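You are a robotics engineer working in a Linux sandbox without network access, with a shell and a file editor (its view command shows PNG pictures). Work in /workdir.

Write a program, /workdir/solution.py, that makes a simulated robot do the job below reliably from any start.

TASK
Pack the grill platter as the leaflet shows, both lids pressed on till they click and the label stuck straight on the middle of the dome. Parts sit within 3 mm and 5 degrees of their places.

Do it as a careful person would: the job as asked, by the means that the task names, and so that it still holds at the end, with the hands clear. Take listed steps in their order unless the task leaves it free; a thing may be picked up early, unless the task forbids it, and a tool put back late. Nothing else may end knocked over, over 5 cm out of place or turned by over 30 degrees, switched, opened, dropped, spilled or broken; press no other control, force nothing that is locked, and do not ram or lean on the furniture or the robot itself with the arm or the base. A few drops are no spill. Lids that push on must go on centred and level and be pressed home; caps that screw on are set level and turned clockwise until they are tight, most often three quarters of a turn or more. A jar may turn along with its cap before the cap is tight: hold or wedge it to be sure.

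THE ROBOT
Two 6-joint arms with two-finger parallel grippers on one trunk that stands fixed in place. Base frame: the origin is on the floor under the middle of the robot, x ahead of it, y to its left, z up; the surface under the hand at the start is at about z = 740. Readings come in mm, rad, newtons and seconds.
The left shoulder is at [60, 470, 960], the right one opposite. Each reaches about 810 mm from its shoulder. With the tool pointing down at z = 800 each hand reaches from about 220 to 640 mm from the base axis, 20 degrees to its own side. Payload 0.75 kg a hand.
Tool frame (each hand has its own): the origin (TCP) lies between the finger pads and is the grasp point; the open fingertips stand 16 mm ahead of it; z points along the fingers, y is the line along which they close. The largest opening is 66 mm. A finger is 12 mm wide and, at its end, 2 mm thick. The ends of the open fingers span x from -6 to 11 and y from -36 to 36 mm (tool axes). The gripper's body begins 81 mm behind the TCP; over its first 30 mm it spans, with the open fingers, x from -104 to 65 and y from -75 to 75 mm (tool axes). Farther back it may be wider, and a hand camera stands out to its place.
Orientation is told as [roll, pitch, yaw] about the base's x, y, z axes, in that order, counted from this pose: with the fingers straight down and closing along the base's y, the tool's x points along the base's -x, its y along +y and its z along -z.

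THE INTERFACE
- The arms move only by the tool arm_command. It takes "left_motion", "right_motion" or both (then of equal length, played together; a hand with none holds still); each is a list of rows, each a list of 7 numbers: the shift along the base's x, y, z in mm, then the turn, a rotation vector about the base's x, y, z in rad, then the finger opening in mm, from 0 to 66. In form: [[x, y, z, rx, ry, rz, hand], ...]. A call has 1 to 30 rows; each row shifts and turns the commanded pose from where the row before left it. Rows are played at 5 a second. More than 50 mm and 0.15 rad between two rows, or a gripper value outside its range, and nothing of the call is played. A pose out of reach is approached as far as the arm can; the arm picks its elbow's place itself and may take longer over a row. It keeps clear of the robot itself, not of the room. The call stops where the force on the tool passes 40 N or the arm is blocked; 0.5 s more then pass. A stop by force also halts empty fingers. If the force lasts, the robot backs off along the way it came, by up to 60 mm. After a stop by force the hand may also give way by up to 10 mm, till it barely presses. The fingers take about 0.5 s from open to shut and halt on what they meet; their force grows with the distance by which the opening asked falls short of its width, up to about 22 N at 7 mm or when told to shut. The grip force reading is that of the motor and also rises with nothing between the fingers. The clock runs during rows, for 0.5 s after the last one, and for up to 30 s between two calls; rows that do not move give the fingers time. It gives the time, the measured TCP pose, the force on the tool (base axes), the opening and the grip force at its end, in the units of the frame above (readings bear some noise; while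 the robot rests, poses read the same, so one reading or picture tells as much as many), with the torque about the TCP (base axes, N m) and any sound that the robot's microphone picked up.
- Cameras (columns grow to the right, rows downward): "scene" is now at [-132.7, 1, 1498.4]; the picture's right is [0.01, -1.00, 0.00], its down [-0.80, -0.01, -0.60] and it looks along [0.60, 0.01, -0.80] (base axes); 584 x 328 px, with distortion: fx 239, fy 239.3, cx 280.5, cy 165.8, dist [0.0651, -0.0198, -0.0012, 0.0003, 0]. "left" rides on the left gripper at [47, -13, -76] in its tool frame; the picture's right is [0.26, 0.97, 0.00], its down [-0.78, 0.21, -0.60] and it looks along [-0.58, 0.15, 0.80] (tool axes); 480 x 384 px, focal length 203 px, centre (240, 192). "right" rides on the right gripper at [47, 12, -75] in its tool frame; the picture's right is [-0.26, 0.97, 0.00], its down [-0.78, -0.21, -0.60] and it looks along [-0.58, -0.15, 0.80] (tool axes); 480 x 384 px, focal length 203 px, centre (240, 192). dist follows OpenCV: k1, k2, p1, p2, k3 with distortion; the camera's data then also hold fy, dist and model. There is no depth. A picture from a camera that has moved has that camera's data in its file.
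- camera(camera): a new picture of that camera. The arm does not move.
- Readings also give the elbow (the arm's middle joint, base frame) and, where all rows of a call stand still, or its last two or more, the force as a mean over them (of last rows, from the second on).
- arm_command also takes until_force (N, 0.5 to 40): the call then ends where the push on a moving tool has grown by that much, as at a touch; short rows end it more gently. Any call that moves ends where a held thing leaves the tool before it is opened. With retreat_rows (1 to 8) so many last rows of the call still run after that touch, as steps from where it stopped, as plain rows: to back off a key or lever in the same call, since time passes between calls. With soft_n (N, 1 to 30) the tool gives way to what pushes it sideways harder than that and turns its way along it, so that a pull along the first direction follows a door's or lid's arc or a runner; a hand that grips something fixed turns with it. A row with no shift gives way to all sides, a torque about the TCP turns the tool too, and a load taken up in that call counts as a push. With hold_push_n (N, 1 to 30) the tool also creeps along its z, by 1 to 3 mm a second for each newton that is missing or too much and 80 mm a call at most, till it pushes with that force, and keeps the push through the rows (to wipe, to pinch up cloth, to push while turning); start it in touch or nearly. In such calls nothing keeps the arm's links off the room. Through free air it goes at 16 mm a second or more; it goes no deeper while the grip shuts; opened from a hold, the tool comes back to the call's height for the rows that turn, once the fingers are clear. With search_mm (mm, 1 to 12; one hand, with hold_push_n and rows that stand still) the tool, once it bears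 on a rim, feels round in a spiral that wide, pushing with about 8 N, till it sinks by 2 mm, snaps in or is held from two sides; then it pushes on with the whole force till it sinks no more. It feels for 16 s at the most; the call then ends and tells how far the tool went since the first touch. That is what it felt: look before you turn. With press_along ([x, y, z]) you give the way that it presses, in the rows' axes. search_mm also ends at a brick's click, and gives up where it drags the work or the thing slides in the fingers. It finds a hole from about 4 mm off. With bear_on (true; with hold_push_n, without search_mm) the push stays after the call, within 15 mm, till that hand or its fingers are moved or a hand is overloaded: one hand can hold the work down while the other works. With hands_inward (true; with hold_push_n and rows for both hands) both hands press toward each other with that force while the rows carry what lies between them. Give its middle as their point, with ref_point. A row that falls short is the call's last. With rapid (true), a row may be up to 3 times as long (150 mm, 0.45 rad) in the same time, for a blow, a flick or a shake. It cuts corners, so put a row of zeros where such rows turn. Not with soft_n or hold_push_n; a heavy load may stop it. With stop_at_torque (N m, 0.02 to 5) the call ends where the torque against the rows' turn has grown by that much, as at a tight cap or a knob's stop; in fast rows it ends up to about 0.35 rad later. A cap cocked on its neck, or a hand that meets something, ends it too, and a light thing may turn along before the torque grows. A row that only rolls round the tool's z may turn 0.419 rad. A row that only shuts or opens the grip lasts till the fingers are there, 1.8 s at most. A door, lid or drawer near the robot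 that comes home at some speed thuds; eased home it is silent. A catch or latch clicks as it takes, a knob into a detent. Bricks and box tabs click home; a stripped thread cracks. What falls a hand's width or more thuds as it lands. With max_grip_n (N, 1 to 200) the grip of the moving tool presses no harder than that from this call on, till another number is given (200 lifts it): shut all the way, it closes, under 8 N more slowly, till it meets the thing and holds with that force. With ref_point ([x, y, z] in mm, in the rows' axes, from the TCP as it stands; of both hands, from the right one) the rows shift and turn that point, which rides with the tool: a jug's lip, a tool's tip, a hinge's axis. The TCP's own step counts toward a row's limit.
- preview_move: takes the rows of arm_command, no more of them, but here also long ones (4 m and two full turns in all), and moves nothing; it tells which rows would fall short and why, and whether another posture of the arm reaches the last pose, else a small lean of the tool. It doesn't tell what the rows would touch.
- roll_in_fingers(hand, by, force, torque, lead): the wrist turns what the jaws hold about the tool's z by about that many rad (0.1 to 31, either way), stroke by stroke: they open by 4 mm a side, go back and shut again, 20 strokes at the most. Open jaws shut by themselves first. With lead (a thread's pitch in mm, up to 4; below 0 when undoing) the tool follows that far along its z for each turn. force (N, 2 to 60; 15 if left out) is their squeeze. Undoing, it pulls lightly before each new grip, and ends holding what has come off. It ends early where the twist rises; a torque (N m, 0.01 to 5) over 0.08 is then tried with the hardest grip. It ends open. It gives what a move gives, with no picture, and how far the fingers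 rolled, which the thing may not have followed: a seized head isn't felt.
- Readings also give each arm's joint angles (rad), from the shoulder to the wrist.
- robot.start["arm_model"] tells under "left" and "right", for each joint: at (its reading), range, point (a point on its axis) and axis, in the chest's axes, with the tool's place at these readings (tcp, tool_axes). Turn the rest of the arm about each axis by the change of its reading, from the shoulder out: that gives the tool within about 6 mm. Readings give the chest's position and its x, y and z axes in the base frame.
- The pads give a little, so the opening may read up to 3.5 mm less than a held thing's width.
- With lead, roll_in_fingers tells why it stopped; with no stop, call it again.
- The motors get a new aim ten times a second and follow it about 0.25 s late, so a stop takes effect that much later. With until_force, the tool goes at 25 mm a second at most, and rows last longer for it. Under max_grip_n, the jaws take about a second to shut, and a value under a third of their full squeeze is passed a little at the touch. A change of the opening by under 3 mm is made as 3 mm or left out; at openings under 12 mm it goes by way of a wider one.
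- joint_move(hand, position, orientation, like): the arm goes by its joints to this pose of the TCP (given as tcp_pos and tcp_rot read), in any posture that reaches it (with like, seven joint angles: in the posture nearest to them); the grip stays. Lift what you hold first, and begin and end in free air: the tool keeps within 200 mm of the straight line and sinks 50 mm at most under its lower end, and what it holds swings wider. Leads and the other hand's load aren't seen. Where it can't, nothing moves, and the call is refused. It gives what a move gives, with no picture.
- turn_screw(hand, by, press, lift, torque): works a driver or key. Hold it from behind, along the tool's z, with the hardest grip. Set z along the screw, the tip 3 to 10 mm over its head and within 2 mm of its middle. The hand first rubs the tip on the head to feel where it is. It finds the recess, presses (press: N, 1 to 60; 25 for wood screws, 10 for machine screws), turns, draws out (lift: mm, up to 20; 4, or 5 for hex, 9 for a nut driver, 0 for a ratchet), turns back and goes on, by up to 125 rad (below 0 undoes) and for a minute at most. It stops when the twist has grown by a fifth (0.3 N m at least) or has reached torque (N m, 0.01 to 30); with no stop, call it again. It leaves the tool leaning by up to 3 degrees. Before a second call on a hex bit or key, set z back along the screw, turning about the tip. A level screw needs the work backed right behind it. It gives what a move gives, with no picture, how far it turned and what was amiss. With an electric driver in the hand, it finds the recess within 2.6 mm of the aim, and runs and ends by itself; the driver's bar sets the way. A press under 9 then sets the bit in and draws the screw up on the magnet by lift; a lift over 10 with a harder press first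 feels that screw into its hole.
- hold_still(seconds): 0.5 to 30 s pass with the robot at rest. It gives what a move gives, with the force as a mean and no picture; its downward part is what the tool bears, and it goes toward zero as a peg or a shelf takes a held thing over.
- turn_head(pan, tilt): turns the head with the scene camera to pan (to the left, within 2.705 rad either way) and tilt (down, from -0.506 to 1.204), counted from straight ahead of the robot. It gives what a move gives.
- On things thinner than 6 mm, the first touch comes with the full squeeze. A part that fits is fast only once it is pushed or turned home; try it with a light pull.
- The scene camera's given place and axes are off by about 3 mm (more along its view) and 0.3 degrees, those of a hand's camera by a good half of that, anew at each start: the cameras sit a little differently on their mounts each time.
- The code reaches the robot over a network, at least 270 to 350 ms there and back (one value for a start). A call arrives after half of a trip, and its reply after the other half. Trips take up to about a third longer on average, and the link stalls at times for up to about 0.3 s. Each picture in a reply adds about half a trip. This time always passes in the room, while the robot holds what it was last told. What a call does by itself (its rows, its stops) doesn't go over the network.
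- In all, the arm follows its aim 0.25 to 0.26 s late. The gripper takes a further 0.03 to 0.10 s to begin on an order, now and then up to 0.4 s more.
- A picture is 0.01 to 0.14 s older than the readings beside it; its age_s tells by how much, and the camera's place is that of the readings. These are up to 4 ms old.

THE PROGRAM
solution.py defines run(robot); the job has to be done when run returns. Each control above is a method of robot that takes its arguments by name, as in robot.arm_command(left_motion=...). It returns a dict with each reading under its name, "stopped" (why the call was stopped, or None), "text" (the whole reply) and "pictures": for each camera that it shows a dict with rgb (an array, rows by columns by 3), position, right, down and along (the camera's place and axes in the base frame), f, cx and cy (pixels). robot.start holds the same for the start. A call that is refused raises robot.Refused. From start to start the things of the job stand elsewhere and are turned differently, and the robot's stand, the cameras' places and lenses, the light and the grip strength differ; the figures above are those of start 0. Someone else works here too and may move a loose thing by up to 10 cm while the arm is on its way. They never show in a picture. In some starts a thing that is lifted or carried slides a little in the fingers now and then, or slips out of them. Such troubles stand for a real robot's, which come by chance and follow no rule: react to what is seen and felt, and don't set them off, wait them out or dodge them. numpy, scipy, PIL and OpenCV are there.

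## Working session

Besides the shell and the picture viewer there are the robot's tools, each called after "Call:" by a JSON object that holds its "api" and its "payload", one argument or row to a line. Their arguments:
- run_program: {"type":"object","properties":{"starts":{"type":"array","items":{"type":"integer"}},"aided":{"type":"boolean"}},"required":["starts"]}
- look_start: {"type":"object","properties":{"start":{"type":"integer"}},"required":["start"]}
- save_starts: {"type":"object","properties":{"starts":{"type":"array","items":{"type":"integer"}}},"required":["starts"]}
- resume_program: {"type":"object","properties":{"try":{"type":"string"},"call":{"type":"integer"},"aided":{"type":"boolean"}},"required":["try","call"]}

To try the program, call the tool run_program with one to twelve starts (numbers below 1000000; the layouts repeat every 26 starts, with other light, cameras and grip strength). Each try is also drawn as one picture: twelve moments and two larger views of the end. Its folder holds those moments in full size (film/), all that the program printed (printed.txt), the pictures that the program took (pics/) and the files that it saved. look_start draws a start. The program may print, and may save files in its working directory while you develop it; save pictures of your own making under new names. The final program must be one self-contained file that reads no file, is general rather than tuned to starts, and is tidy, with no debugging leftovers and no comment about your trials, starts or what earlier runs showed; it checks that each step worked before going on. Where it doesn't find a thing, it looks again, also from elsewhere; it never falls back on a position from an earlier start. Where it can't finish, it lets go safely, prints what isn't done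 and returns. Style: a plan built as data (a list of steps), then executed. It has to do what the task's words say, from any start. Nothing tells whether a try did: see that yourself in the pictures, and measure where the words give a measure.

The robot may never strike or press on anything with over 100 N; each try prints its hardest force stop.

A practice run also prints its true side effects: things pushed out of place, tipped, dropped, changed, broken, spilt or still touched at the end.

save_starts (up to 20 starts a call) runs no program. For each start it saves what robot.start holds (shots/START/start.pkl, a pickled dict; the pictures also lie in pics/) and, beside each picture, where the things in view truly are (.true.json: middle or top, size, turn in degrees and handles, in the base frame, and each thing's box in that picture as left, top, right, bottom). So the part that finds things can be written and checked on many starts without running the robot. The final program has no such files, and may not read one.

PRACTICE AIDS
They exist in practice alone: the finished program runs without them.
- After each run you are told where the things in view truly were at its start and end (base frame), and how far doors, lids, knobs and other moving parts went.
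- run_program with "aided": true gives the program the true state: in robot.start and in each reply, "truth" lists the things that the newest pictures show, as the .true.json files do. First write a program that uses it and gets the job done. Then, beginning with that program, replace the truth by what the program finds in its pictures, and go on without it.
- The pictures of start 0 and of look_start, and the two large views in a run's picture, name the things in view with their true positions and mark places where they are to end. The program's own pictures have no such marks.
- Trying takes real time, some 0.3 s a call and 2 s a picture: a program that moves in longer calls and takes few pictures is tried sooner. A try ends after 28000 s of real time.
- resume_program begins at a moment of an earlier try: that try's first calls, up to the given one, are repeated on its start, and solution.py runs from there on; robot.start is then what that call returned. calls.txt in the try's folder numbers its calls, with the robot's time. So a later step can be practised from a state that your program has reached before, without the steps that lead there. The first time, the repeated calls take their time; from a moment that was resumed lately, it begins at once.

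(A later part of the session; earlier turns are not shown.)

```bash
cd /workdir; cat src/f_world.py src/g_grasps.py
```

```text
# ---------------------------------------------------------------- the world

HEAD_TURNS = ((0.15, 0.85), (0.45, 0.8), (-0.2, 0.8))
NARROW, WIDE, WIDEST = (7, 4, 2.5, 2), (12, 7, 4, 2.5, 2), (30, 20, 12, 7, 4, 2.5, 2)


def lose(thing, how):
    thing.lost = True
    return Trouble(f"the {thing.kind} {how}")


def aimed(eye, target):
    """The tool's frame with which a hand's camera, from the eye, has the target below the fingertips."""
    dip = math.atan2(eye[2] - target[2], norm(eye[:2] - target[:2]))
    R = leaning(bearing(eye, target), math.pi / 2 - dip - 0.35)
    return frame(eye - R @ [47, 0, -76], R)


class World:
    """The robot and what it knows of the things around it."""

    def __init__(self, robot):
        self.link, self.belief = Link(robot), Belief()
        self.left, self.right = (Arm(self.link, name, self.belief) for name in ("left", "right"))
        self.arms = (self.left, self.right)
        self.things = []
        for arm in self.arms:
            fit = Fit(arm, View(robot.start["pictures"][arm.name], arm.camera), [])
            fit.refine([None], (14, 9, 5, 3, 2))
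            fit.keep()

    def all(self, kind):
        return [thing for thing in self.things if thing.kind == kind]

    def the(self, kind):
        if not self.all(kind):
            raise Trouble(f"no {kind} is in sight")
        return self.all(kind)[0]

    def other(self, arm):
        return self.right if arm is self.left else self.left

    def contents(self):
        """Whatever lies in or on the tray."""
        return [thing for tray in self.all("tray") for thing in self.things
                if thing is not tray and thing.holder is None
                and (np.abs(apply(inv(tray.pose), thing.place)[:2]) < [150, 110]).all()]

    def unsettle_tray(self, spread):
        """Allows that the tray has been nudged, with all that is in it."""
        parts = {thing.part.start for thing in self.contents() + [self.the("tray")]}
        for axis in (0, 1):
            self.belief.share([part + axis for part in parts], spread)
        for thing in self.contents() + [self.the("tray")]:
            thing.unsettle(RESTING * spread * 0.3)

    def blocks(self, *without):
        return np.array([block for thing in self.things if thing.holder is None and thing not in without
                         for block in thing.blocks()]).reshape(-1, 8)

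    # ---- looking

    def view_from(self, arm):
        picture = self.link.picture(arm.name)
        for each in self.arms:
            each.read()
            keep = fading(each.q - each.seen_at)
            self.belief.loosen(each.wobble, WOBBLE * math.sqrt(1 - keep ** 2) + 1e-5, keep)
            each.seen_at = each.q
        view = View(picture, arm.camera)
        for piece in finger_pieces(arm.gap):
            view.cover(view.hidden, apply(arm.pose, piece))
        view.hidden = grown(view.hidden, 3)
        view.hidden |= arm_mask(view, self.other(arm))
        return view

    def look(self, arm, spans=WIDE):
        """Takes a picture with a hand's camera and brings the belief into line with it."""
        return self.fit_to(arm, self.view_from(arm), spans)

    def fit_to(self, arm, view, spans):
        for tray, dome in zip(self.all("tray"), self.all("dome")):
            covered = norm(dome.place[:2] - tray.place[:2]) < 60
            tray.colour, dome.colour = ("shade", "light") if covered else ("dark", "blue")
            for thing in self.contents() + [tray]:
                thing.veiled = covered and thing.kind not in ("dome", "label")
        subjects = [thing for thing in self.things if "board" not in thing.kind and not thing.lost]
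        fit = Fit(arm, view, subjects)
        fit.refine(subjects, spans)
        amiss = [thing for thing in subjects if fit.denies(thing)]
        if amiss:
            fit.undo()
            fit.refine([thing for thing in subjects if thing not in amiss], spans)
        fit.keep()
        return fit

    def look_at(self, arm, target, distance=240, spans=WIDE):
        """Brings a hand's camera to that distance from a point, on its own arm's side, and looks."""
        back = rot_z(bearing(target, arm.chain.shoulder))[:, 0]
        for slope in np.radians([65, 55, 45, 35, 25]):
            T = aimed(target + distance * (back * math.cos(slope) + UP * math.sin(slope)), target)
            if strain(arm, T) < 3:
                break
        self.travel(arm, T)
        return self.look(arm, spans)

    # ---- finding

    def wanting(self):
        return [kind for kind, count in COUNTS.items() if sum(not thing.lost for thing in self.all(kind)) < count]

    def look_round(self, pan, tilt):
        self.link.call("turn_head", pan=pan, tilt=tilt)
        view = View(self.link.picture("scene"))
        for arm in self.arms:
            view.hidden |= arm_mask(view, arm)
        self.take_stock(Search(view))

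    def survey(self):
        """Finds whatever is not known or has been moved: with the head's camera, then with the hands'."""
        if any(arm.held for arm in self.arms):
            self.look_round(*HEAD_TURNS[0])
            if not self.wanting():
                return
        for arm in self.arms:
            self.rest(arm)
        for turn in HEAD_TURNS:
            self.look_round(*turn)
            if not self.wanting():
                return
        for arm in self.arms:
            for y in (0, 220, 440):
                if self.wanting() and not arm.held:
                    self.look_at(arm, np.array([480, y * arm.chain.side, TABLE]), 330)
                    self.take_stock(Search(self.view_from(arm)))
            self.rest(arm)
        if set(self.wanting()) - {"patty board", "sausage board"}:
            raise Trouble("not found: " + ", ".join(self.wanting()))

    def take_stock(self, search):
        """Pairs what a search finds with the things known, and takes up what is new or lies elsewhere."""
        errors, news, contents = [], [], self.contents()
        for kind, count in COUNTS.items():
            known = self.all(kind)
            if known and ("board" in kind or all(thing.holder for thing in known)):
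                continue
            found, astray = [place[1:] for place in search.places(kind)], []
            for thing in known:
                if thing.holder is None:
                    nearest = min(found, key=lambda place: norm(thing.place[:2] - place[:2]), default=None)
                    if not thing.lost and nearest and norm(thing.place[:2] - nearest[:2]) < 24:
                        found.remove(nearest)
                        errors.append(thing.place[:2] - nearest[:2])
                    elif thing.lost or (thing not in contents and search.shows(thing.place)):
                        astray.append(thing)
            for thing in sorted(astray, key=lambda thing: not thing.lost)[:len(found)]:
                nearest = min(found, key=lambda place: norm(thing.place[:2] - place[:2]))
                found.remove(nearest)
                news.append((thing, nearest))
            news += [(Thing(kind, self.belief), place) for place in found[:count - len(known)]]
        shift = np.median(errors, 0) if len(errors) > 2 else np.zeros(2)
        for thing, (x, y, yaw) in news:
            self.settle(thing, np.array([x, y]) + shift, yaw)
        if len(errors) <= 2:
            for axis in (0, 1):
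                self.belief.share([thing.part.start + axis for thing, _ in news], 7.0)

    def settle(self, thing, middle, yaw):
        """Takes a thing to rest at a place, on whatever lies there."""
        new, height = thing.base is None, TABLE
        for support in self.things:
            if support.kind in ("tray", "patty board", "sausage board") and thing.kind in FOOD + ("cup lid",):
                _, _, a, b, r, top, _ = BLOCKS[support.kind][0]
                if beyond_outline(*apply(inv(support.pose), [*middle, 0])[:2], a, b, r) < 0:
                    height = TABLE + top
        if thing.kind == "tray":
            yaw = wrap(yaw + math.pi / 2, math.pi) - math.pi / 2
        elif thing.kind.endswith("patty"):
            yaw = yaw_of((self.all("patty board") + [self.left])[0].pose if new else thing.pose)
        T = frame([*middle, height], rot_z(yaw))
        if thing.kind == "tray" and not new:
            for inside, moved in [(inside, T @ inv(thing.pose) @ inside.pose) for inside in self.contents()]:
                inside.put(moved, RESTING * [5, 5, 1, 1, 1, 2])
        fallen = not new and thing.kind in FOOD + ("cup lid",)
        thing.put(T, [5, 5, 3, 0.08, 0.08, 0.06] if fallen else RESTING * [4, 4, 1, 1, 1, 4])
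        if new:
            self.things.append(thing)
        if thing.kind == "feeder":
            if new:
                self.things.append(Thing("label", self.belief))
            if self.the("label").origin is None:
                self.the("label").put(T @ LABEL_ON_FEEDER, [6, 6, 0.5, 0.01, 0.01, 0.06])

    # ---- getting about

    def shell(self, arm, gap):
        """Points on the hand and on what it holds, in the tool's frame."""
        parts = [HAND_SHELL, finger_shell(gap)]
        if arm.held:
            parts.append(apply(arm.held.local, arm.held.body[::max(1, len(arm.held.body) // 60)]))
        return np.vstack(parts)

    def travel(self, arm, T, room=25.0, pace=40):
        """Takes the tool to a frame in free air, by the joints, rising over whatever is in the way."""
        goal = arm.joints_for(T)
        if not arm.chain.allows(goal, 0.02):
            raise Trouble(f"the {arm.name} arm's joints don't allow {np.round(T[:3, 3])}")
        count = int(np.abs(goal - arm.q).max() / 0.06) + 2
        path = [arm.q + (goal - arm.q) * k / count for k in range(count + 1)]
        shell, blocks = self.shell(arm, max(arm.gap, arm.opening)), self.blocks()
        poses = [arm.chain.tool(q + arm.error(q)) for q in path]
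        ends = [min(room, room_around(apply(poses[k], shell), blocks).min()) for k in (0, -1)]
        lifts = np.zeros(count + 1)
        for k in range(1, count):
            needed = min(room, ends[0] + 12 * k, ends[1] + 12 * (count - k))
            while room_around(apply(poses[k], shell) + UP * lifts[k], blocks).min() < needed - 1:
                lifts[k] += 5
        apart = np.abs(np.subtract.outer(np.arange(count + 1), np.arange(count + 1)))
        lifts = np.maximum(0, (lifts - 6 * np.maximum(apart - 1, 0)).max(1) * lifts.any())
        lifts[-1] = 0
        for k in np.nonzero(lifts)[0]:
            rise = np.linalg.lstsq(arm.chain.jacobian(path[k], poses[k][:3, 3])[:, 1:3][:3], UP, rcond=None)[0]
            raised = arm.chain.solve(shifted(arm.chain.tool(path[k]), UP * lifts[k]), path[k])
            near = raised is not None and np.abs(raised - path[k]).max() < 0.6
            path[k] = raised if near else path[k] + np.r_[0, np.clip(rise * lifts[k], -0.3, 0.3), 0, 0, 0]
        arm.follow(path[1:], pace)

    def rest(self, arm):
        """Takes an arm out of the way of the other one and of the head's camera."""
        side = arm.chain.side
        T = frame((270, 470 * side, 1060), leaning(-0.2 * side, 0.3))
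        if norm(arm.miss(T)) > 60:
            self.travel(arm, T, 40)

    def rise(self, arm, by, pace=15):
        arm.line_to(shifted(arm.pose, UP * by), pace=pace)


# ---------------------------------------------------------------- choosing grasps

class Grip:
    """How a kind is taken: its width, the opening before, the squeeze, the height of the contact
    and of the lowest fingertip, the turn that leaves it looking the same, and the ways to come at it."""

    def __init__(self, width, opening, force, level, low, period, headings=range(0, 360, 10), rolls=(0,), asides=(0,),
                 release=9):
        self.width, self.opening, self.force, self.release = width, opening, force, release
        self.level, self.low, self.period = level, low, period
        self.headings = np.radians(headings)
        tilts = TILTS if len(headings) > 2 else np.r_[TILTS, -TILTS[1:]]
        self.stances = sorted(itertools.product(tilts, np.radians(rolls), asides), key=self.awkwardness)

    @staticmethod
    def awkwardness(stance):
        return (stance[0] / 0.4) ** 2 + (stance[1] / 0.12) ** 2

    def frame(self, heading, stance, rim):
        """The tool's frame in the thing's, with the fingertips over any rim that stands round it."""
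        tilt, roll, aside = stance
        R = rot_x(roll) @ leaning(0, tilt)
        drop = 6 * abs(R[2, 0]) + self.width / 2 * abs(R[2, 1])
        depth = max(1.0 if roll else 2.0, (self.level - self.low - drop) / -R[2, 2])
        lowest = self.level - drop + depth * R[2, 2]
        contact = np.array([0, aside, self.level + max(0, rim + 1.2 - lowest)])
        return frame(R=rot_z(heading)) @ frame(contact - R @ [3, 0, 16 - depth], R)


TILTS = np.radians([0, 8, 15, 21, 27, 32, 37, 41, 44, 47])
GRIPS = {
    "plain patty": Grip(51.5, 66, 4.5, 13, 6.5, math.pi / 2),
    "cheese patty": Grip(51.5, 66, 4.5, 13, 6.5, math.pi / 2),
    "sausage": Grip(24, 39, 4.5, 11, 6.0, math.pi, (0, 180), (0, -7, 7, -14, 14, -20, 20)),
    "butter cup": Grip(49, 66, 4.5, 29, 17, 0),
    "cup lid": Grip(56, 66, 6.0, 8, 2.5, 0),
    "dome": Grip(24, 56, 15.0, 56, 47.5, math.pi, (90, 270), asides=(-99, 99), release=20),
}
NO_WAY = 1000.0


def strain(arm, T):
    """How ill a tool frame suits an arm."""
    stretch = max(arm.chain.stretch(T), arm.chain.stretch(shifted(T, 70 * UP)))
    q = arm.chain.solve(T) if stretch < 0.975 else None
    if not arm.chain.allows(q, 0.045):
        return NO_WAY
    to_limit = np.minimum(q - arm.chain.limits[:, 0], arm.chain.limits[:, 1] - q)
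    return (max(0, stretch - 0.9) / 0.05) ** 2 + (np.maximum(0, 1 - to_limit / 0.25) ** 2).sum() * 3 + (
        q[5] / 2.5) ** 4 + 0.3 * max(0, 0.5 - abs(q[4])) / 0.1


def crowding(T, gap, blocks):
    """How near the hand comes to other things."""
    fingers = room_around(apply(T, finger_shell(gap)), blocks).min()
    body = room_around(apply(T, HAND_SHELL), blocks).min()
    if fingers < -0.5 or body < 5:
        return NO_WAY
    return max(0, 1 - fingers / 4) * 4 + max(0, 1 - body / 18) * 6


def rim_around(world, thing, T):
    """The height of the pocket's rim that stands round a thing at that frame, if any."""
    x, y, z = apply(inv(world.the("tray").pose), T[:3, 3])
    if abs(x) > 150 or abs(y) > 110 or z > TRAY_FLOOR + 3:
        return -10.0
    return SLOT_RIM if thing.kind == "sausage" else RING_RIM


class Leg:
    """One carry: an arm, its grasp, and the turn about the upright with which the thing is set down."""

    def __init__(self, cost=NO_WAY, arm=None, grasp=None, turn=0.0):
        self.cost, self.arm, self.grasp, self.turn = cost, arm, grasp, turn


def best_leg(world, arm, thing, source, goal):
    """The easiest way for one arm to take a thing from one frame to another."""
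    grip = GRIPS[thing.kind]
    if max(norm(T[:2, 3] - arm.chain.shoulder[:2]) for T in (source, goal)) > 735:
        return Leg()
    source = frame(source[:3, 3], rot_z(yaw_of(source)))
    blocks, rim = world.blocks(thing), rim_around(world, thing, source)
    turns = np.arange(0, 6.28, grip.period or math.radians(10))
    best = Leg()
    for stance in grip.stances:
        lean = grip.awkwardness(stance)
        if lean >= best.cost:
            break
        costs = {}

        def cost_at(end, heading):
            key = (end is goal, round(math.degrees(heading)) % 360)
            if key not in costs:
                T = end @ grip.frame(heading, stance, rim)
                cost = strain(arm, T)
                if lean + cost < best.cost:
                    cost += crowding(T, grip.width + 7 if end is goal else grip.opening, blocks)
                costs[key] = cost
            return costs[key]

        for heading in grip.headings:
            if lean + cost_at(source, heading) < best.cost:
                for turn in turns:
                    turned = wrap(yaw_of(goal) + turn - yaw_of(source))
                    cost = lean + cost_at(source, heading) + cost_at(goal, heading + turn) + 0.5 * abs(turned)
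                    cost += 2.0 * bool(turn and thing.kind.endswith("patty"))
                    if cost < best.cost:
                        best = Leg(cost, arm, grip.frame(heading, stance, rim), turn)
    return best


def waysides(world, thing):
    """Free, level places where a thing may be set down for the other hand, the most suitable first."""
    radius = 62 if thing.kind == "sausage" else 40
    rim = np.vstack([outline(r, r, r, 0, 10)[0] for r in (radius, radius / 2, 1)])
    blocks = world.blocks(thing)
    tray = world.the("tray").pose
    nearest = min((apply(board.pose, board.body)[:, 0].min() for board in world.things if "board" in board.kind),
                  default=tray[0, 3] - 150)
    places = [(np.array([x, y, z]), fuss) for x in np.arange(nearest + 40, tray[0, 3] + 80, 15)
              for y in range(-180, 181, 15) for z, fuss in ((TABLE + 8, 0), (TABLE, 60 if GRIPS[thing.kind].period else 0))]
    if thing.kind.endswith("patty"):
        places += [(apply(tray, [*pocket, TRAY_FLOOR]), 25) for pocket in ROUND_POCKETS]
    found = []
    for place, fuss in places:
        far = max(norm(place[:2] - arm.chain.shoulder[:2]) for arm in world.arms)
        in_pocket = fuss == 25
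        if far < 715 and room_around(place + rim * (0.6 if in_pocket else 1) + UP * 6, blocks).min() > 4:
            if room_around(place + rim * 0.7, blocks).max() < 1:
                found.append((max(far, 600) + fuss + 0.1 * norm(place - thing.place), place))
    chosen = []
    for _, place in sorted(found, key=lambda pair: pair[0]):
        if len(chosen) < 6 and all(norm(place - other) > 35 for other in chosen):
            chosen.append(place)
    return chosen


def next_leg(world, thing, goal):
    """The cost of the way to a goal, its first carry, and the frame at which that ends if it is a wayside."""
    direct = min((best_leg(world, arm, thing, thing.pose, goal) for arm in world.arms), key=lambda leg: leg.cost)
    best = (direct.cost, direct, None)
    if direct.cost > 9:
        giver = min(world.arms, key=lambda arm: norm(thing.place - arm.chain.shoulder))
        for place in waysides(world, thing):
            stop = frame(place, goal[:3, :3])
            first = best_leg(world, giver, thing, thing.pose, stop)
            if first.cost < best[0]:
                cost = first.cost + best_leg(world, world.other(giver), thing, stop, goal).cost + 4
                best = min(best, (cost, first, stop), key=lambda way: way[0])
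            if best[0] < 12:
                break
    return best


def touching(world, spots, *without, spins=(0,)):
    """How the shut fingertips best come down on some spots: the cost, the arm, and its frame at the first."""
    blocks, best = world.blocks(*without), (NO_WAY, None, None)
    for tilt, spin, arm in itertools.product(np.r_[TILTS, 0.87, 0.92], np.radians(spins), world.arms):
        for aside in np.radians(np.arange(-40, 41, 8)):
            R = leaning(bearing(arm.chain.shoulder, spots[0]) + aside, tilt) @ rot_z(spin)
            frames = [frame(spot + UP * (6 * abs(R[2, 0]) + 2 * abs(R[2, 1])) - R @ TIP, R) for spot in spots]
            cost = (tilt / 0.4) ** 2 + 0.3 * abs(aside) + 0.3 * abs(spin)
            if cost < best[0]:
                cost += max(strain(arm, T) for T in frames)
            if cost < best[0]:
                cost += max(crowding(shifted(T, 2 * UP), 0, blocks) for T in frames)
            if cost < best[0]:
                best = (cost, arm, frames[0])
    return best


def best_drag(world, thing, goal):
    """How a fingertip best draws a thing to where a hand can take it: the cost, the arm, its frame and the shift."""
    blocks, foot = world.blocks(thing), thing.body[thing.body[:, 2] == 0] + 7.5 * UP
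    top = thing.place + UP * thing.body[:, 2].max()
    room = min(7, room_around(thing.place + foot, blocks).min()) - 0.5
    shifts = [length * rot_z(heading)[:, 0] for heading in np.radians(np.arange(120, 241, 20)) for length in (50, 90)]
    shifts = [shift for shift in shifts if all(
        room_around(thing.place + foot + shift * t, blocks).min() > room for t in np.linspace(0, 1, 8))]
    takes = [min(best_leg(world, arm, thing, shifted(thing.pose, shift), goal).cost for arm in world.arms)
             for shift in shifts]
    best = (NO_WAY, None, None, None)
    for take, shift in sorted(zip(takes, shifts), key=lambda pair: pair[0])[:4]:
        spots = [top + shift * (7 / norm(shift) + t) for t in (0, 0.5, 1)]
        cost, arm, T = touching(world, spots, thing, spins=range(-90, 91, 30))
        best = min(best, (0.5 * cost + take, arm, T, shift), key=lambda way: way[0])
    return best
```

```bash
cd /workdir; cat src/h_moves.py src/i_label.py src/j_plan.py
```

```text
# ---------------------------------------------------------------- picking and placing

PADS = np.array([3.0, 0.0, 12.0])


def grasp_on(thing, grasp):
    """The tool's frame for a grasp, which keeps its lean even if the thing is not quite level."""
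    T = level(thing.pose) @ grasp
    return shifted(T, apply(thing.pose @ grasp, PADS) - apply(T, PADS))


def expect(world, arm, thing, spans=WIDE):
    """Looks at a thing that should be in view."""
    if not world.look(arm, spans).agrees(thing, share=0.45):
        raise lose(thing, "isn't where it should be")


def pick(world, arm, thing, grasp):
    """Takes a thing with the given grasp and lifts it clear."""
    grip = GRIPS[thing.kind]
    over = UP * min(40, thing.body[:, 2].max() + 8)
    world.rest(world.other(arm))
    arm.opening = grip.opening
    world.travel(arm, shifted(grasp_on(thing, grasp), over + 42 * UP))
    thing.unsettle(RESTING * 3)
    expect(world, arm, thing)
    arm.line_to(shifted(grasp_on(thing, grasp), over), pace=15)
    thing.unsettle(RESTING)
    expect(world, arm, thing)
    goal = grasp_on(thing, grasp)
    arm.settle_at(shifted(goal, over), PADS, within=2.0, height=8, tries=2)
    arm.ease_to(goal, PADS)
    if arm.settle_at(goal, PADS, within=1.5, height=1.2, tries=3) > 4 or arm.miss(goal, PADS)[2] < -3.5:
        raise lose(thing, "didn't come between the fingers")
    arm.grip(0, grip.force, rows=3)
    if abs(arm.gap - grip.width + 2) > 4.5:
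        raise lose(thing, f"let the fingers shut to {arm.gap:.0f} mm")
    local = inv(arm.pose) @ thing.pose
    local[1, 3] -= apply(local @ grasp, PADS)[1]
    thing.origin, arm.held = level(thing.pose), thing
    thing.put(local, [0.7, 0.4, 0.7, 0.01, 0.02, 0.01], arm)
    world.rise(arm, 35)
    check_in_hand(world, arm)


def still_holds(arm):
    return arm.held.kind == "label" or arm.gap > GRIPS[arm.held.kind].width - 9


def check_in_hand(world, arm, spans=WIDE):
    """Looks how the thing sits in the fingers now, for it may have slid."""
    thing, belief = arm.held, world.belief
    view = world.view_from(arm)
    if not still_holds(arm):
        raise Trouble(f"the {thing.kind} has left the fingers")
    before, x, cov = thing.local, belief.x.copy(), belief.cov.copy()
    thing.unsettle([4, 0.3, 4, 0.01, 0.06, 0.01])
    fit = world.fit_to(arm, view, spans)
    moved = np.linalg.norm(apply(thing.local, thing.body) - apply(before, thing.body), axis=1).mean()
    if not fit.agrees(thing, least=8, share=0.4):
        belief.x, belief.cov = x, cov
        thing.unsettle([8, 0.5, 8, 0.02, 0.25, 0.02])
        fit = world.fit_to(arm, view, WIDEST)
    elif moved < 2.5:
        belief.x, belief.cov = x, cov
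        thing.unsettle([0.25, 0.1, 0.25, 0.002, 0.006, 0.002])
        fit = world.fit_to(arm, view, spans)
    if not fit.agrees(thing, least=8, share=0.4):
        thing.put(before, [2, 0.5, 2, 0.01, 0.05, 0.01], arm)
        raise Trouble(f"the {thing.kind} doesn't sit right in the fingers")
    return fit


def carry(world, arm, goal):
    """Brings the held thing through the air; the wide dome goes level and keeps off the back of the table."""
    thing = arm.held
    if thing.kind != "dome":
        world.travel(arm, goal @ inv(thing.local), room=15, pace=30)
        return
    start = shifted(thing.pose, UP * max(0, TABLE + 62 - thing.place[2]))
    way = gap_between(start, shifted(goal, UP * max(0, TABLE + 62 - goal[2, 3])))
    frames = [nudged(start, way * t) for t in np.linspace(0, 1, 9)]
    far = np.array([apply(T, thing.body)[:, 0].max() for T in frames])
    excess = np.maximum(0, far - np.linspace(far[0], far[-1], len(far)))
    arm.line_to(*[shifted(T, [-back, 0, 0]) @ inv(thing.local) for T, back in zip(frames, excess)], pace=25)


def let_go(world, arm, height):
    """Opens the fingers on a thing that stands at that height, and lifts them off it."""
    thing, arm.held = arm.held, None
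    T = level(thing.pose)
    T[2, 3] = height
    thing.put(T, RESTING * [2.5, 2.5, 1, 1, 1, 3])
    arm.grip(arm.gap + GRIPS[thing.kind].release, rows=2)
    for _ in range(3):
        if arm.gap > arm.opening - 2.5:
            break
        # The fingertips are caught inside a rim: ease them in, lift them a little and open again.
        opening = arm.opening
        arm.grip(arm.gap - 3)
        world.rise(arm, 3)
        arm.grip(opening, rows=2)
    world.rise(arm, thing.body[:, 2].max() + 25)


def place(world, arm, goal):
    """Sets the held thing down at the frame that goal() gives, steering by the hand's camera."""
    thing, tray = arm.held, world.the("tray")

    def tool_at(height):
        return shifted(goal(), UP * height) @ inv(thing.local)

    rim = rim_around(world, thing, goal())
    clear = 3 + max(rim, 6)
    carry(world, arm, shifted(goal(), 45 * UP))
    world.unsettle_tray(2.0)
    if not check_in_hand(world, arm).agrees(tray, share=0.4) and norm(goal()[:2, 3] - tray.place[:2]) < 140:
        raise lose(tray, "isn't where it should be")
    arm.line_to(tool_at(clear + 3), pace=12)
    for _ in range(4):
        check_in_hand(world, arm, NARROW)
        foot = thing.local[:3, 3]
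        off = norm(arm.miss(tool_at(clear), foot)[:2])
        arm.settle_at(tool_at(clear), foot, height=4)
        if off < 2.0:
            break
    tips = apply(inv(thing.local), finger_shell(arm.gap))[:, 2].min()
    down = tool_at(max(0, rim + 1.2 - tips))
    arm.ease_to(down, foot)
    arm.settle_at(down, foot, within=1.2, height=1.5, tries=3)
    if not still_holds(arm):
        raise Trouble(f"the {thing.kind} has left the fingers")
    let_go(world, arm, goal()[2, 3])
    world.unsettle_tray(0.4)
    expect(world, arm, thing)


def put_back(world, arm):
    """Returns the held thing to where it was taken from."""
    thing = arm.held
    carry(world, arm, shifted(thing.origin, 40 * UP))
    down = shifted(thing.origin, 2 * UP) @ inv(thing.local)
    arm.line_to(down, pace=12)
    arm.settle_at(down, PADS, within=3)
    let_go(world, arm, thing.origin[2, 3])


def drag(world, arm, thing, T, shift):
    """Draws a thing over the table with the shut fingertips, which touch its top at the given frame."""
    lever, end = T[:3, 3] - thing.place, thing.place + shift

    def tool_at(height):
        return frame(thing.place + lever + UP * height, T[:3, :3])

    world.rest(world.other(arm))
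    arm.opening = 0
    world.travel(arm, tool_at(50))
    thing.unsettle(RESTING * 3)
    expect(world, arm, thing)
    for _ in range(5):
        if norm(end - thing.place) < 15:
            break
        stroke = (end - thing.place) * min(1, 32 / norm(end - thing.place))
        arm.line_to(tool_at(10), pace=12)
        arm.settle_at(tool_at(3), TIP, within=3, height=3)
        arm.press(tool_at(0), TIP, 2.5)
        arm.line_to(shifted(tool_at(0), stroke), pace=6, push=5)
        thing.put(shifted(thing.pose, 0.8 * stroke), RESTING * 8)
        world.rise(arm, 30)
        expect(world, arm, thing, WIDEST)


def bring(world, thing, goal, tolerance):
    """Gets a thing to the frame that goal() gives, by way of the other hand if need be."""
    if thing.holder:
        put_back(world, thing.holder)
    for _ in range(6):
        if norm(thing.place[:2] - goal()[:2, 3]) < tolerance:
            return
        cost, leg, stop = next_leg(world, thing, goal())
        if thing.kind == "cup lid" and cost > 7 and thing not in world.contents():
            dearness, arm, T, shift = best_drag(world, thing, goal())
            if dearness < min(cost, NO_WAY / 2):
                drag(world, arm, thing, T, shift)
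                continue
        if cost >= NO_WAY:
            raise Trouble(f"no hand can bring the {thing.kind} to its place")
        end = goal if stop is None else (lambda: stop)
        pick(world, leg.arm, thing, leg.grasp)
        place(world, leg.arm, lambda: end() @ frame(R=rot_z(leg.turn)))
    raise Trouble(f"the {thing.kind} won't sit in its place")


# ---------------------------------------------------------------- pressing

def come_over(world, thing, spot):
    """Brings the shut fingertips over a spot of a thing; gives the arm and its axes' frame for touching it."""
    cost, arm, T = touching(world, [apply(thing.pose, spot)], thing)
    if cost >= NO_WAY:
        raise Trouble(f"no hand can press on the {thing.kind}")
    touch = inv(thing.pose) @ T
    world.rest(world.other(arm))
    arm.opening = 0
    world.travel(arm, shifted(T, 45 * UP))
    world.unsettle_tray(1.0)
    expect(world, arm, thing)
    arm.line_to(shifted(thing.pose @ touch, 10 * UP), pace=12)
    world.look(arm, NARROW)
    return arm, touch


def press_home(world, lid):
    """Presses on the middle of a lid, harder and harder, till it clicks."""
    clicks = world.link.clicks
    arm, touch = come_over(world, lid, UP * lid.body[:, 2].max())
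    arm.settle_at(shifted(lid.pose @ touch, 3 * UP), TIP, within=1.5, height=2.5)
    for force in (2, 5, 8, 11, 14, 17, 20, 23):
        if arm.press(lid.pose @ touch, TIP, force) or world.link.clicks > clicks or arm.reading("contact_force")[2] > 36:
            break
    world.rise(arm, 50)
    world.unsettle_tray(1.0)
    if world.link.clicks == clicks:
        raise Trouble(f"the {lid.kind} didn't click")


# ---------------------------------------------------------------- the label

def pinch(spot, heading, pitch, flip):
    """The tool's frame in the label's: the fingertips at a spot, one over the other, pointing down by pitch degrees."""
    R = leaning(math.radians(heading), math.radians(90 - pitch)) @ rot_z(flip * math.pi / 2)
    return frame(spot - R @ TIP, R)


def by_corner(back=0, up=0, pitch=0):
    return pinch(np.array([32, -24 - back, up]), 90, pitch, 1)


def by_end(back=0, up=0, pitch=0):
    return pinch(np.array([-31 - back, 0, up]), 0, pitch, -1)


def planar(point, yaw):
    return frame((point[0], point[1], 0), rot_z(yaw))


def grasp_of(local):
    """The left tool's frame in the label's, had the label no droop."""
    return planar(apply(inv(local), TIP), yaw_of(inv(local) @ inv(by_end()))) @ by_end(-31)


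FOLD = 14.2
PEELING = ((20, 4), (35, 6), (50, 10), (60, 16), (60, 26), (60, 40), (50, 60), (20, 80), (0, 90))
MEETING = frame((470, 0, 930), rot_z(-math.pi / 4) @ rot_x(-0.3) @ rot_y(0.3))
LAYING_PITCH = math.radians(43)
DABS = [(x, y * k) for x, k in ((0, 1), (28, -1), (-28, 1)) for y in (-23, 0, 23)]


def peel_label(world):
    """Pinches the label's free corner with the right hand and rolls it off the feeder."""
    arm, label, feeder = world.right, world.the("label"), world.the("feeder")
    world.rest(world.left)
    arm.opening = 20
    label.unsettle(RESTING * 3)
    if not world.look_at(arm, label.place, 170).agrees(label):
        raise lose(feeder, "doesn't show its label")
    world.travel(arm, level(label.pose) @ by_corner(66, 40, 20))
    if world.look(arm).denies(label):
        raise lose(feeder, "isn't where it should be")
    arm.line_to(level(label.pose) @ by_corner(31, 3, 20), pace=15)
    world.look(arm, NARROW)
    start = level(label.pose)
    arm.settle_at(start @ by_corner(31, 3, 20), TIP, within=2, height=2)
    arm.line_to(start @ by_corner(0, 3, 20), pace=8)
    arm.settle_at(start @ by_corner(0, 3, 20), TIP)
    arm.grip(0, 200, rows=3)
    grasp = inv(start) @ arm.pose
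    label.origin, arm.held = start, label
    label.put(inv(by_corner()), [3, 2, 3, 0.15, 0.1, 0.15], arm)
    for angle, up in PEELING:
        arm.line_to(shifted(start, UP * up) @ hinged((FOLD, 0, 0), rot_y(-math.radians(angle))) @ grasp, pace=8)


def pass_label(world):
    """Passes the label to the left hand, which takes it by the end that it will lay it with."""
    giver, taker, label = world.right, world.left, world.the("label")
    world.travel(giver, MEETING @ inv(label.local), pace=30)
    taker.opening = 30
    world.travel(taker, label.pose @ by_end(70, 60, 35))
    if not world.look(taker, WIDEST).agrees(label, share=0.4):
        raise Trouble("the label isn't in the right hand")
    taker.line_to(label.pose @ by_end(35, 10, 20), pace=15)
    world.look(taker, NARROW)
    taker.line_to(label.pose @ by_end(0, 0, 10), pace=8)
    taker.settle_at(label.pose @ by_end(0, 0, 10), TIP, within=1.5)
    taker.grip(0, 200, rows=3)
    away = label.pose[:3, :3] @ [50, -50, 0]
    pinched = inv(grasp_of(inv(taker.pose) @ label.pose))
    giver.held, taker.held = None, label
    label.put(pinched, [3, 2, 3, 0.15, 0.1, 0.15], taker)
    giver.grip(24, rows=2)
    giver.line_to(shifted(giver.pose, away), pace=8)
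    taker.line_to(MEETING @ inv(pinched))
    if not world.look_at(giver, label.place, 170, WIDEST).agrees(label, share=0.4):
        raise Trouble("the label isn't in the left hand")
    seen = inv(grasp_of(label.local))
    slid = np.linalg.norm(apply(seen, label.body) - apply(pinched, label.body), axis=1).max() > 5
    label.put(seen if slid else pinched, [1, 1, 1, 0.1, 0.02, 0.1], taker)


def lay_label(world):
    """Lets the label's free end down on the dome, slides it to the middle, and presses its fold on."""
    arm, label, dome = world.left, world.the("label"), world.the("dome")
    grasp, mend = grasp_of(label.local), np.eye(4)

    def goal():
        return dome.pose @ frame(UP * DOME_TOP)

    def tool_at(height):
        """The tool's frame with the fold so high over the dome, and the label's far edge kept in its place."""
        free = 42.5 + FOLD
        ahead = free - math.sqrt(free ** 2 - min(height, 42) ** 2)
        return goal() @ mend @ frame((ahead, 0, height)) @ hinged((-FOLD, 0, 0), rot_y(LAYING_PITCH)) @ grasp

    def lies_off(height):
        """Looks how the label's far end lies; gives how far it is off, and the mend that would set that right."""
        arm.settle_at(tool_at(height), middle, within=0.8, height=2, stiffness=80)
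        world.unsettle_tray(1.0)
        label.put(goal() @ hinged((42.5, 0, 0), rot_y(height / 70)), [4, 4, 0.2, 0.005, 0.08, 0.06],
                  about=apply(goal(), (42.5, 0, 0)))
        if not world.look(arm).agrees(label, share=0.4):
            raise Trouble("the label doesn't lie on the dome")
        seen = inv(goal()) @ label.pose
        off = planar(apply(seen, (42.5, 0, 0)), yaw_of(seen)) @ frame((-42.5, 0, 0))
        lag = inv(goal()) @ arm.pose @ inv(tool_at(height)) @ goal()
        lag = planar(apply(lag, (0, 0, 0)), yaw_of(lag))
        return max(norm(off[:2, 3]), abs(yaw_of(off)) * 45), inv(off) @ lag @ mend

    middle = apply(inv(tool_at(5)), goal()[:3, 3])
    world.rest(world.right)
    world.travel(arm, tool_at(75), pace=30)
    world.unsettle_tray(2.0)
    expect(world, arm, world.the("tray"))
    arm.settle_at(tool_at(50), middle, within=1.5, height=3, stiffness=80)
    label.flat_from = FOLD
    for last in (False, False, False, True):
        arm.line_to(*[tool_at(height) for height in (42, 34, 26, 18)], pace=8)
        for _ in range(3):
            off, mend = lies_off(18)
            if off < 1.2:
                break
        for height in (18, 13, 9):
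            arm.settle_at(tool_at(height), middle, within=0.8, height=2, stiffness=80)
        off, mended = lies_off(5)
        if off < 1.8 or last:
            break
        arm.line_to(*[tool_at(height) for height in (18, 26, 34, 42, 54)], pace=8)
        mend = mended
    T = arm.pose
    for force in (0.5, 2, 4):
        arm.press(shifted(T, -5 * UP), apply(inv(grasp), (-FOLD, 0, 0)), force)
    T = shifted(arm.pose, 4 * UP)
    arm.drive([arm.q])
    arm.held, arm.opening, label.flat_from = None, 12, -math.inf
    label.put(goal(), [2, 2, 0.3, 0.005, 0.005, 0.03])
    arm.ease_to(T, TIP)
    back = shifted(T, goal()[:3, :3] @ [-16, 0, 1])
    arm.line_to(back, back @ frame((0, 0, -25)), pace=5)
    world.rise(arm, 50)


def stick_label(world):
    label = world.the("label")
    if label.origin is None:
        peel_label(world)
    if world.right.held:
        pass_label(world)
    lay_label(world)


def smooth_label(world):
    """Dabs the label down all over, and measures how it lies."""
    label = world.the("label")
    arm, touch = come_over(world, label, np.zeros(3))
    for x, y in DABS:
        T = level(label.pose) @ frame((x, y, 0)) @ touch
        arm.line_to(shifted(T, 7 * UP), pace=12)
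        arm.press(T, TIP, 4)
        world.rise(arm, 10)
    world.rise(arm, 60)


# ---------------------------------------------------------------- the steps

def find_parts(world):
    """Finds everything with the head's camera, then sets each hand's camera right by looking at it."""
    world.survey()
    tray = world.the("tray")
    for arm, kind in ((world.left, "sausage"), (world.right, "cheese patty")):
        goods = np.mean([thing.place for thing in world.all(kind)], 0)
        world.look_at(arm, (goods + tray.place) / 2, 300, WIDEST)
        if not world.look_at(arm, (goods + tray.place) / 2, 200).agrees(tray):
            raise lose(tray, "isn't where it should be")
        world.rest(arm)


def pack(world, kind, pocket):
    """Puts one thing of a kind into a pocket of the tray."""
    tray = world.the("tray")
    thing = min((thing for thing in world.all(kind) if thing.pocket in (pocket, None)),
                key=lambda thing: (thing.pocket is None, norm(thing.place - world.left.chain.shoulder)))
    thing.pocket = pocket
    bring(world, thing, lambda: tray.pose @ frame((*pocket, TRAY_FLOOR)), 2.6)


def close(world, kind, under, seat):
    """Puts a lid on and presses it home."""
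    lid, base = world.the(kind), world.the(under)
    bring(world, lid, lambda: base.pose @ seat, 3.5)
    press_home(world, lid)
    lid.fix_to(base, seat)


PLAN = [
    ("find the parts", find_parts),
    *[("pack a plain patty", pack, "plain patty", pocket) for pocket in ((-105, 70), (-105, -70), (105, 0))],
    *[("pack a cheese patty", pack, "cheese patty", pocket) for pocket in ((-105, 0), (105, 70), (105, -70))],
    *[("pack a sausage", pack, "sausage", pocket) for pocket in LONG_POCKETS],
    ("put the butter cup in the middle", pack, "butter cup", (0, 0)),
    ("close the butter cup", close, "cup lid", "butter cup", LID_SEAT),
    ("close the dome", close, "dome", "tray", DOME_SEAT),
    ("stick the label on", stick_label),
    ("smooth the label", smooth_label),
]


def free_hands(world):
    """Notes what has left the fingers, opens the empty ones and lifts the hands off the work."""
    for arm in world.arms:
        arm.grip(arm.opening)
        if arm.held and not still_holds(arm):
            thing, arm.held = arm.held, None
            thing.put(level(thing.pose), RESTING * 10)
            thing.lost = True
        if not arm.held and arm.opening < arm.gap - 5:
            arm.grip(arm.gap + 10, rows=2)
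        room = room_around(apply(arm.pose, world.shell(arm, arm.gap)), world.blocks()).min()
        if room < 40:
            world.rise(arm, 55 - max(room, 0))


def attempt(world, name, action, *arguments, tries=5):
    """Carries out a step; after a mishap, takes stock and tries again."""
    for k in range(tries):
        try:
            if k:
                free_hands(world)
                world.survey()
            action(world, *arguments)
            return True
        except (Trouble, world.link.robot.Refused) as trouble:
            print(f"Trying to {name}: {trouble}")
    return False


def withdraw(world):
    """Sets down whatever is still held and takes the hands away."""
    if any(arm.held for arm in world.arms) or world.wanting():
        free_hands(world)
    for arm in world.arms:
        if arm.held and arm.held.kind != "label":
            put_back(world, arm)
        world.rest(arm)


def run(robot):
    world = World(robot)
    left_to_do = list(PLAN)
    while left_to_do and attempt(world, *left_to_do[0]):
        left_to_do.pop(0)
    try:
        withdraw(world)
    except (Trouble, robot.Refused) as trouble:
        print(f"The hands couldn't be taken away: {trouble}")
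    print("Not done: " + "; ".join(step[0] for step in left_to_do) if left_to_do else "The platter is packed.")
```

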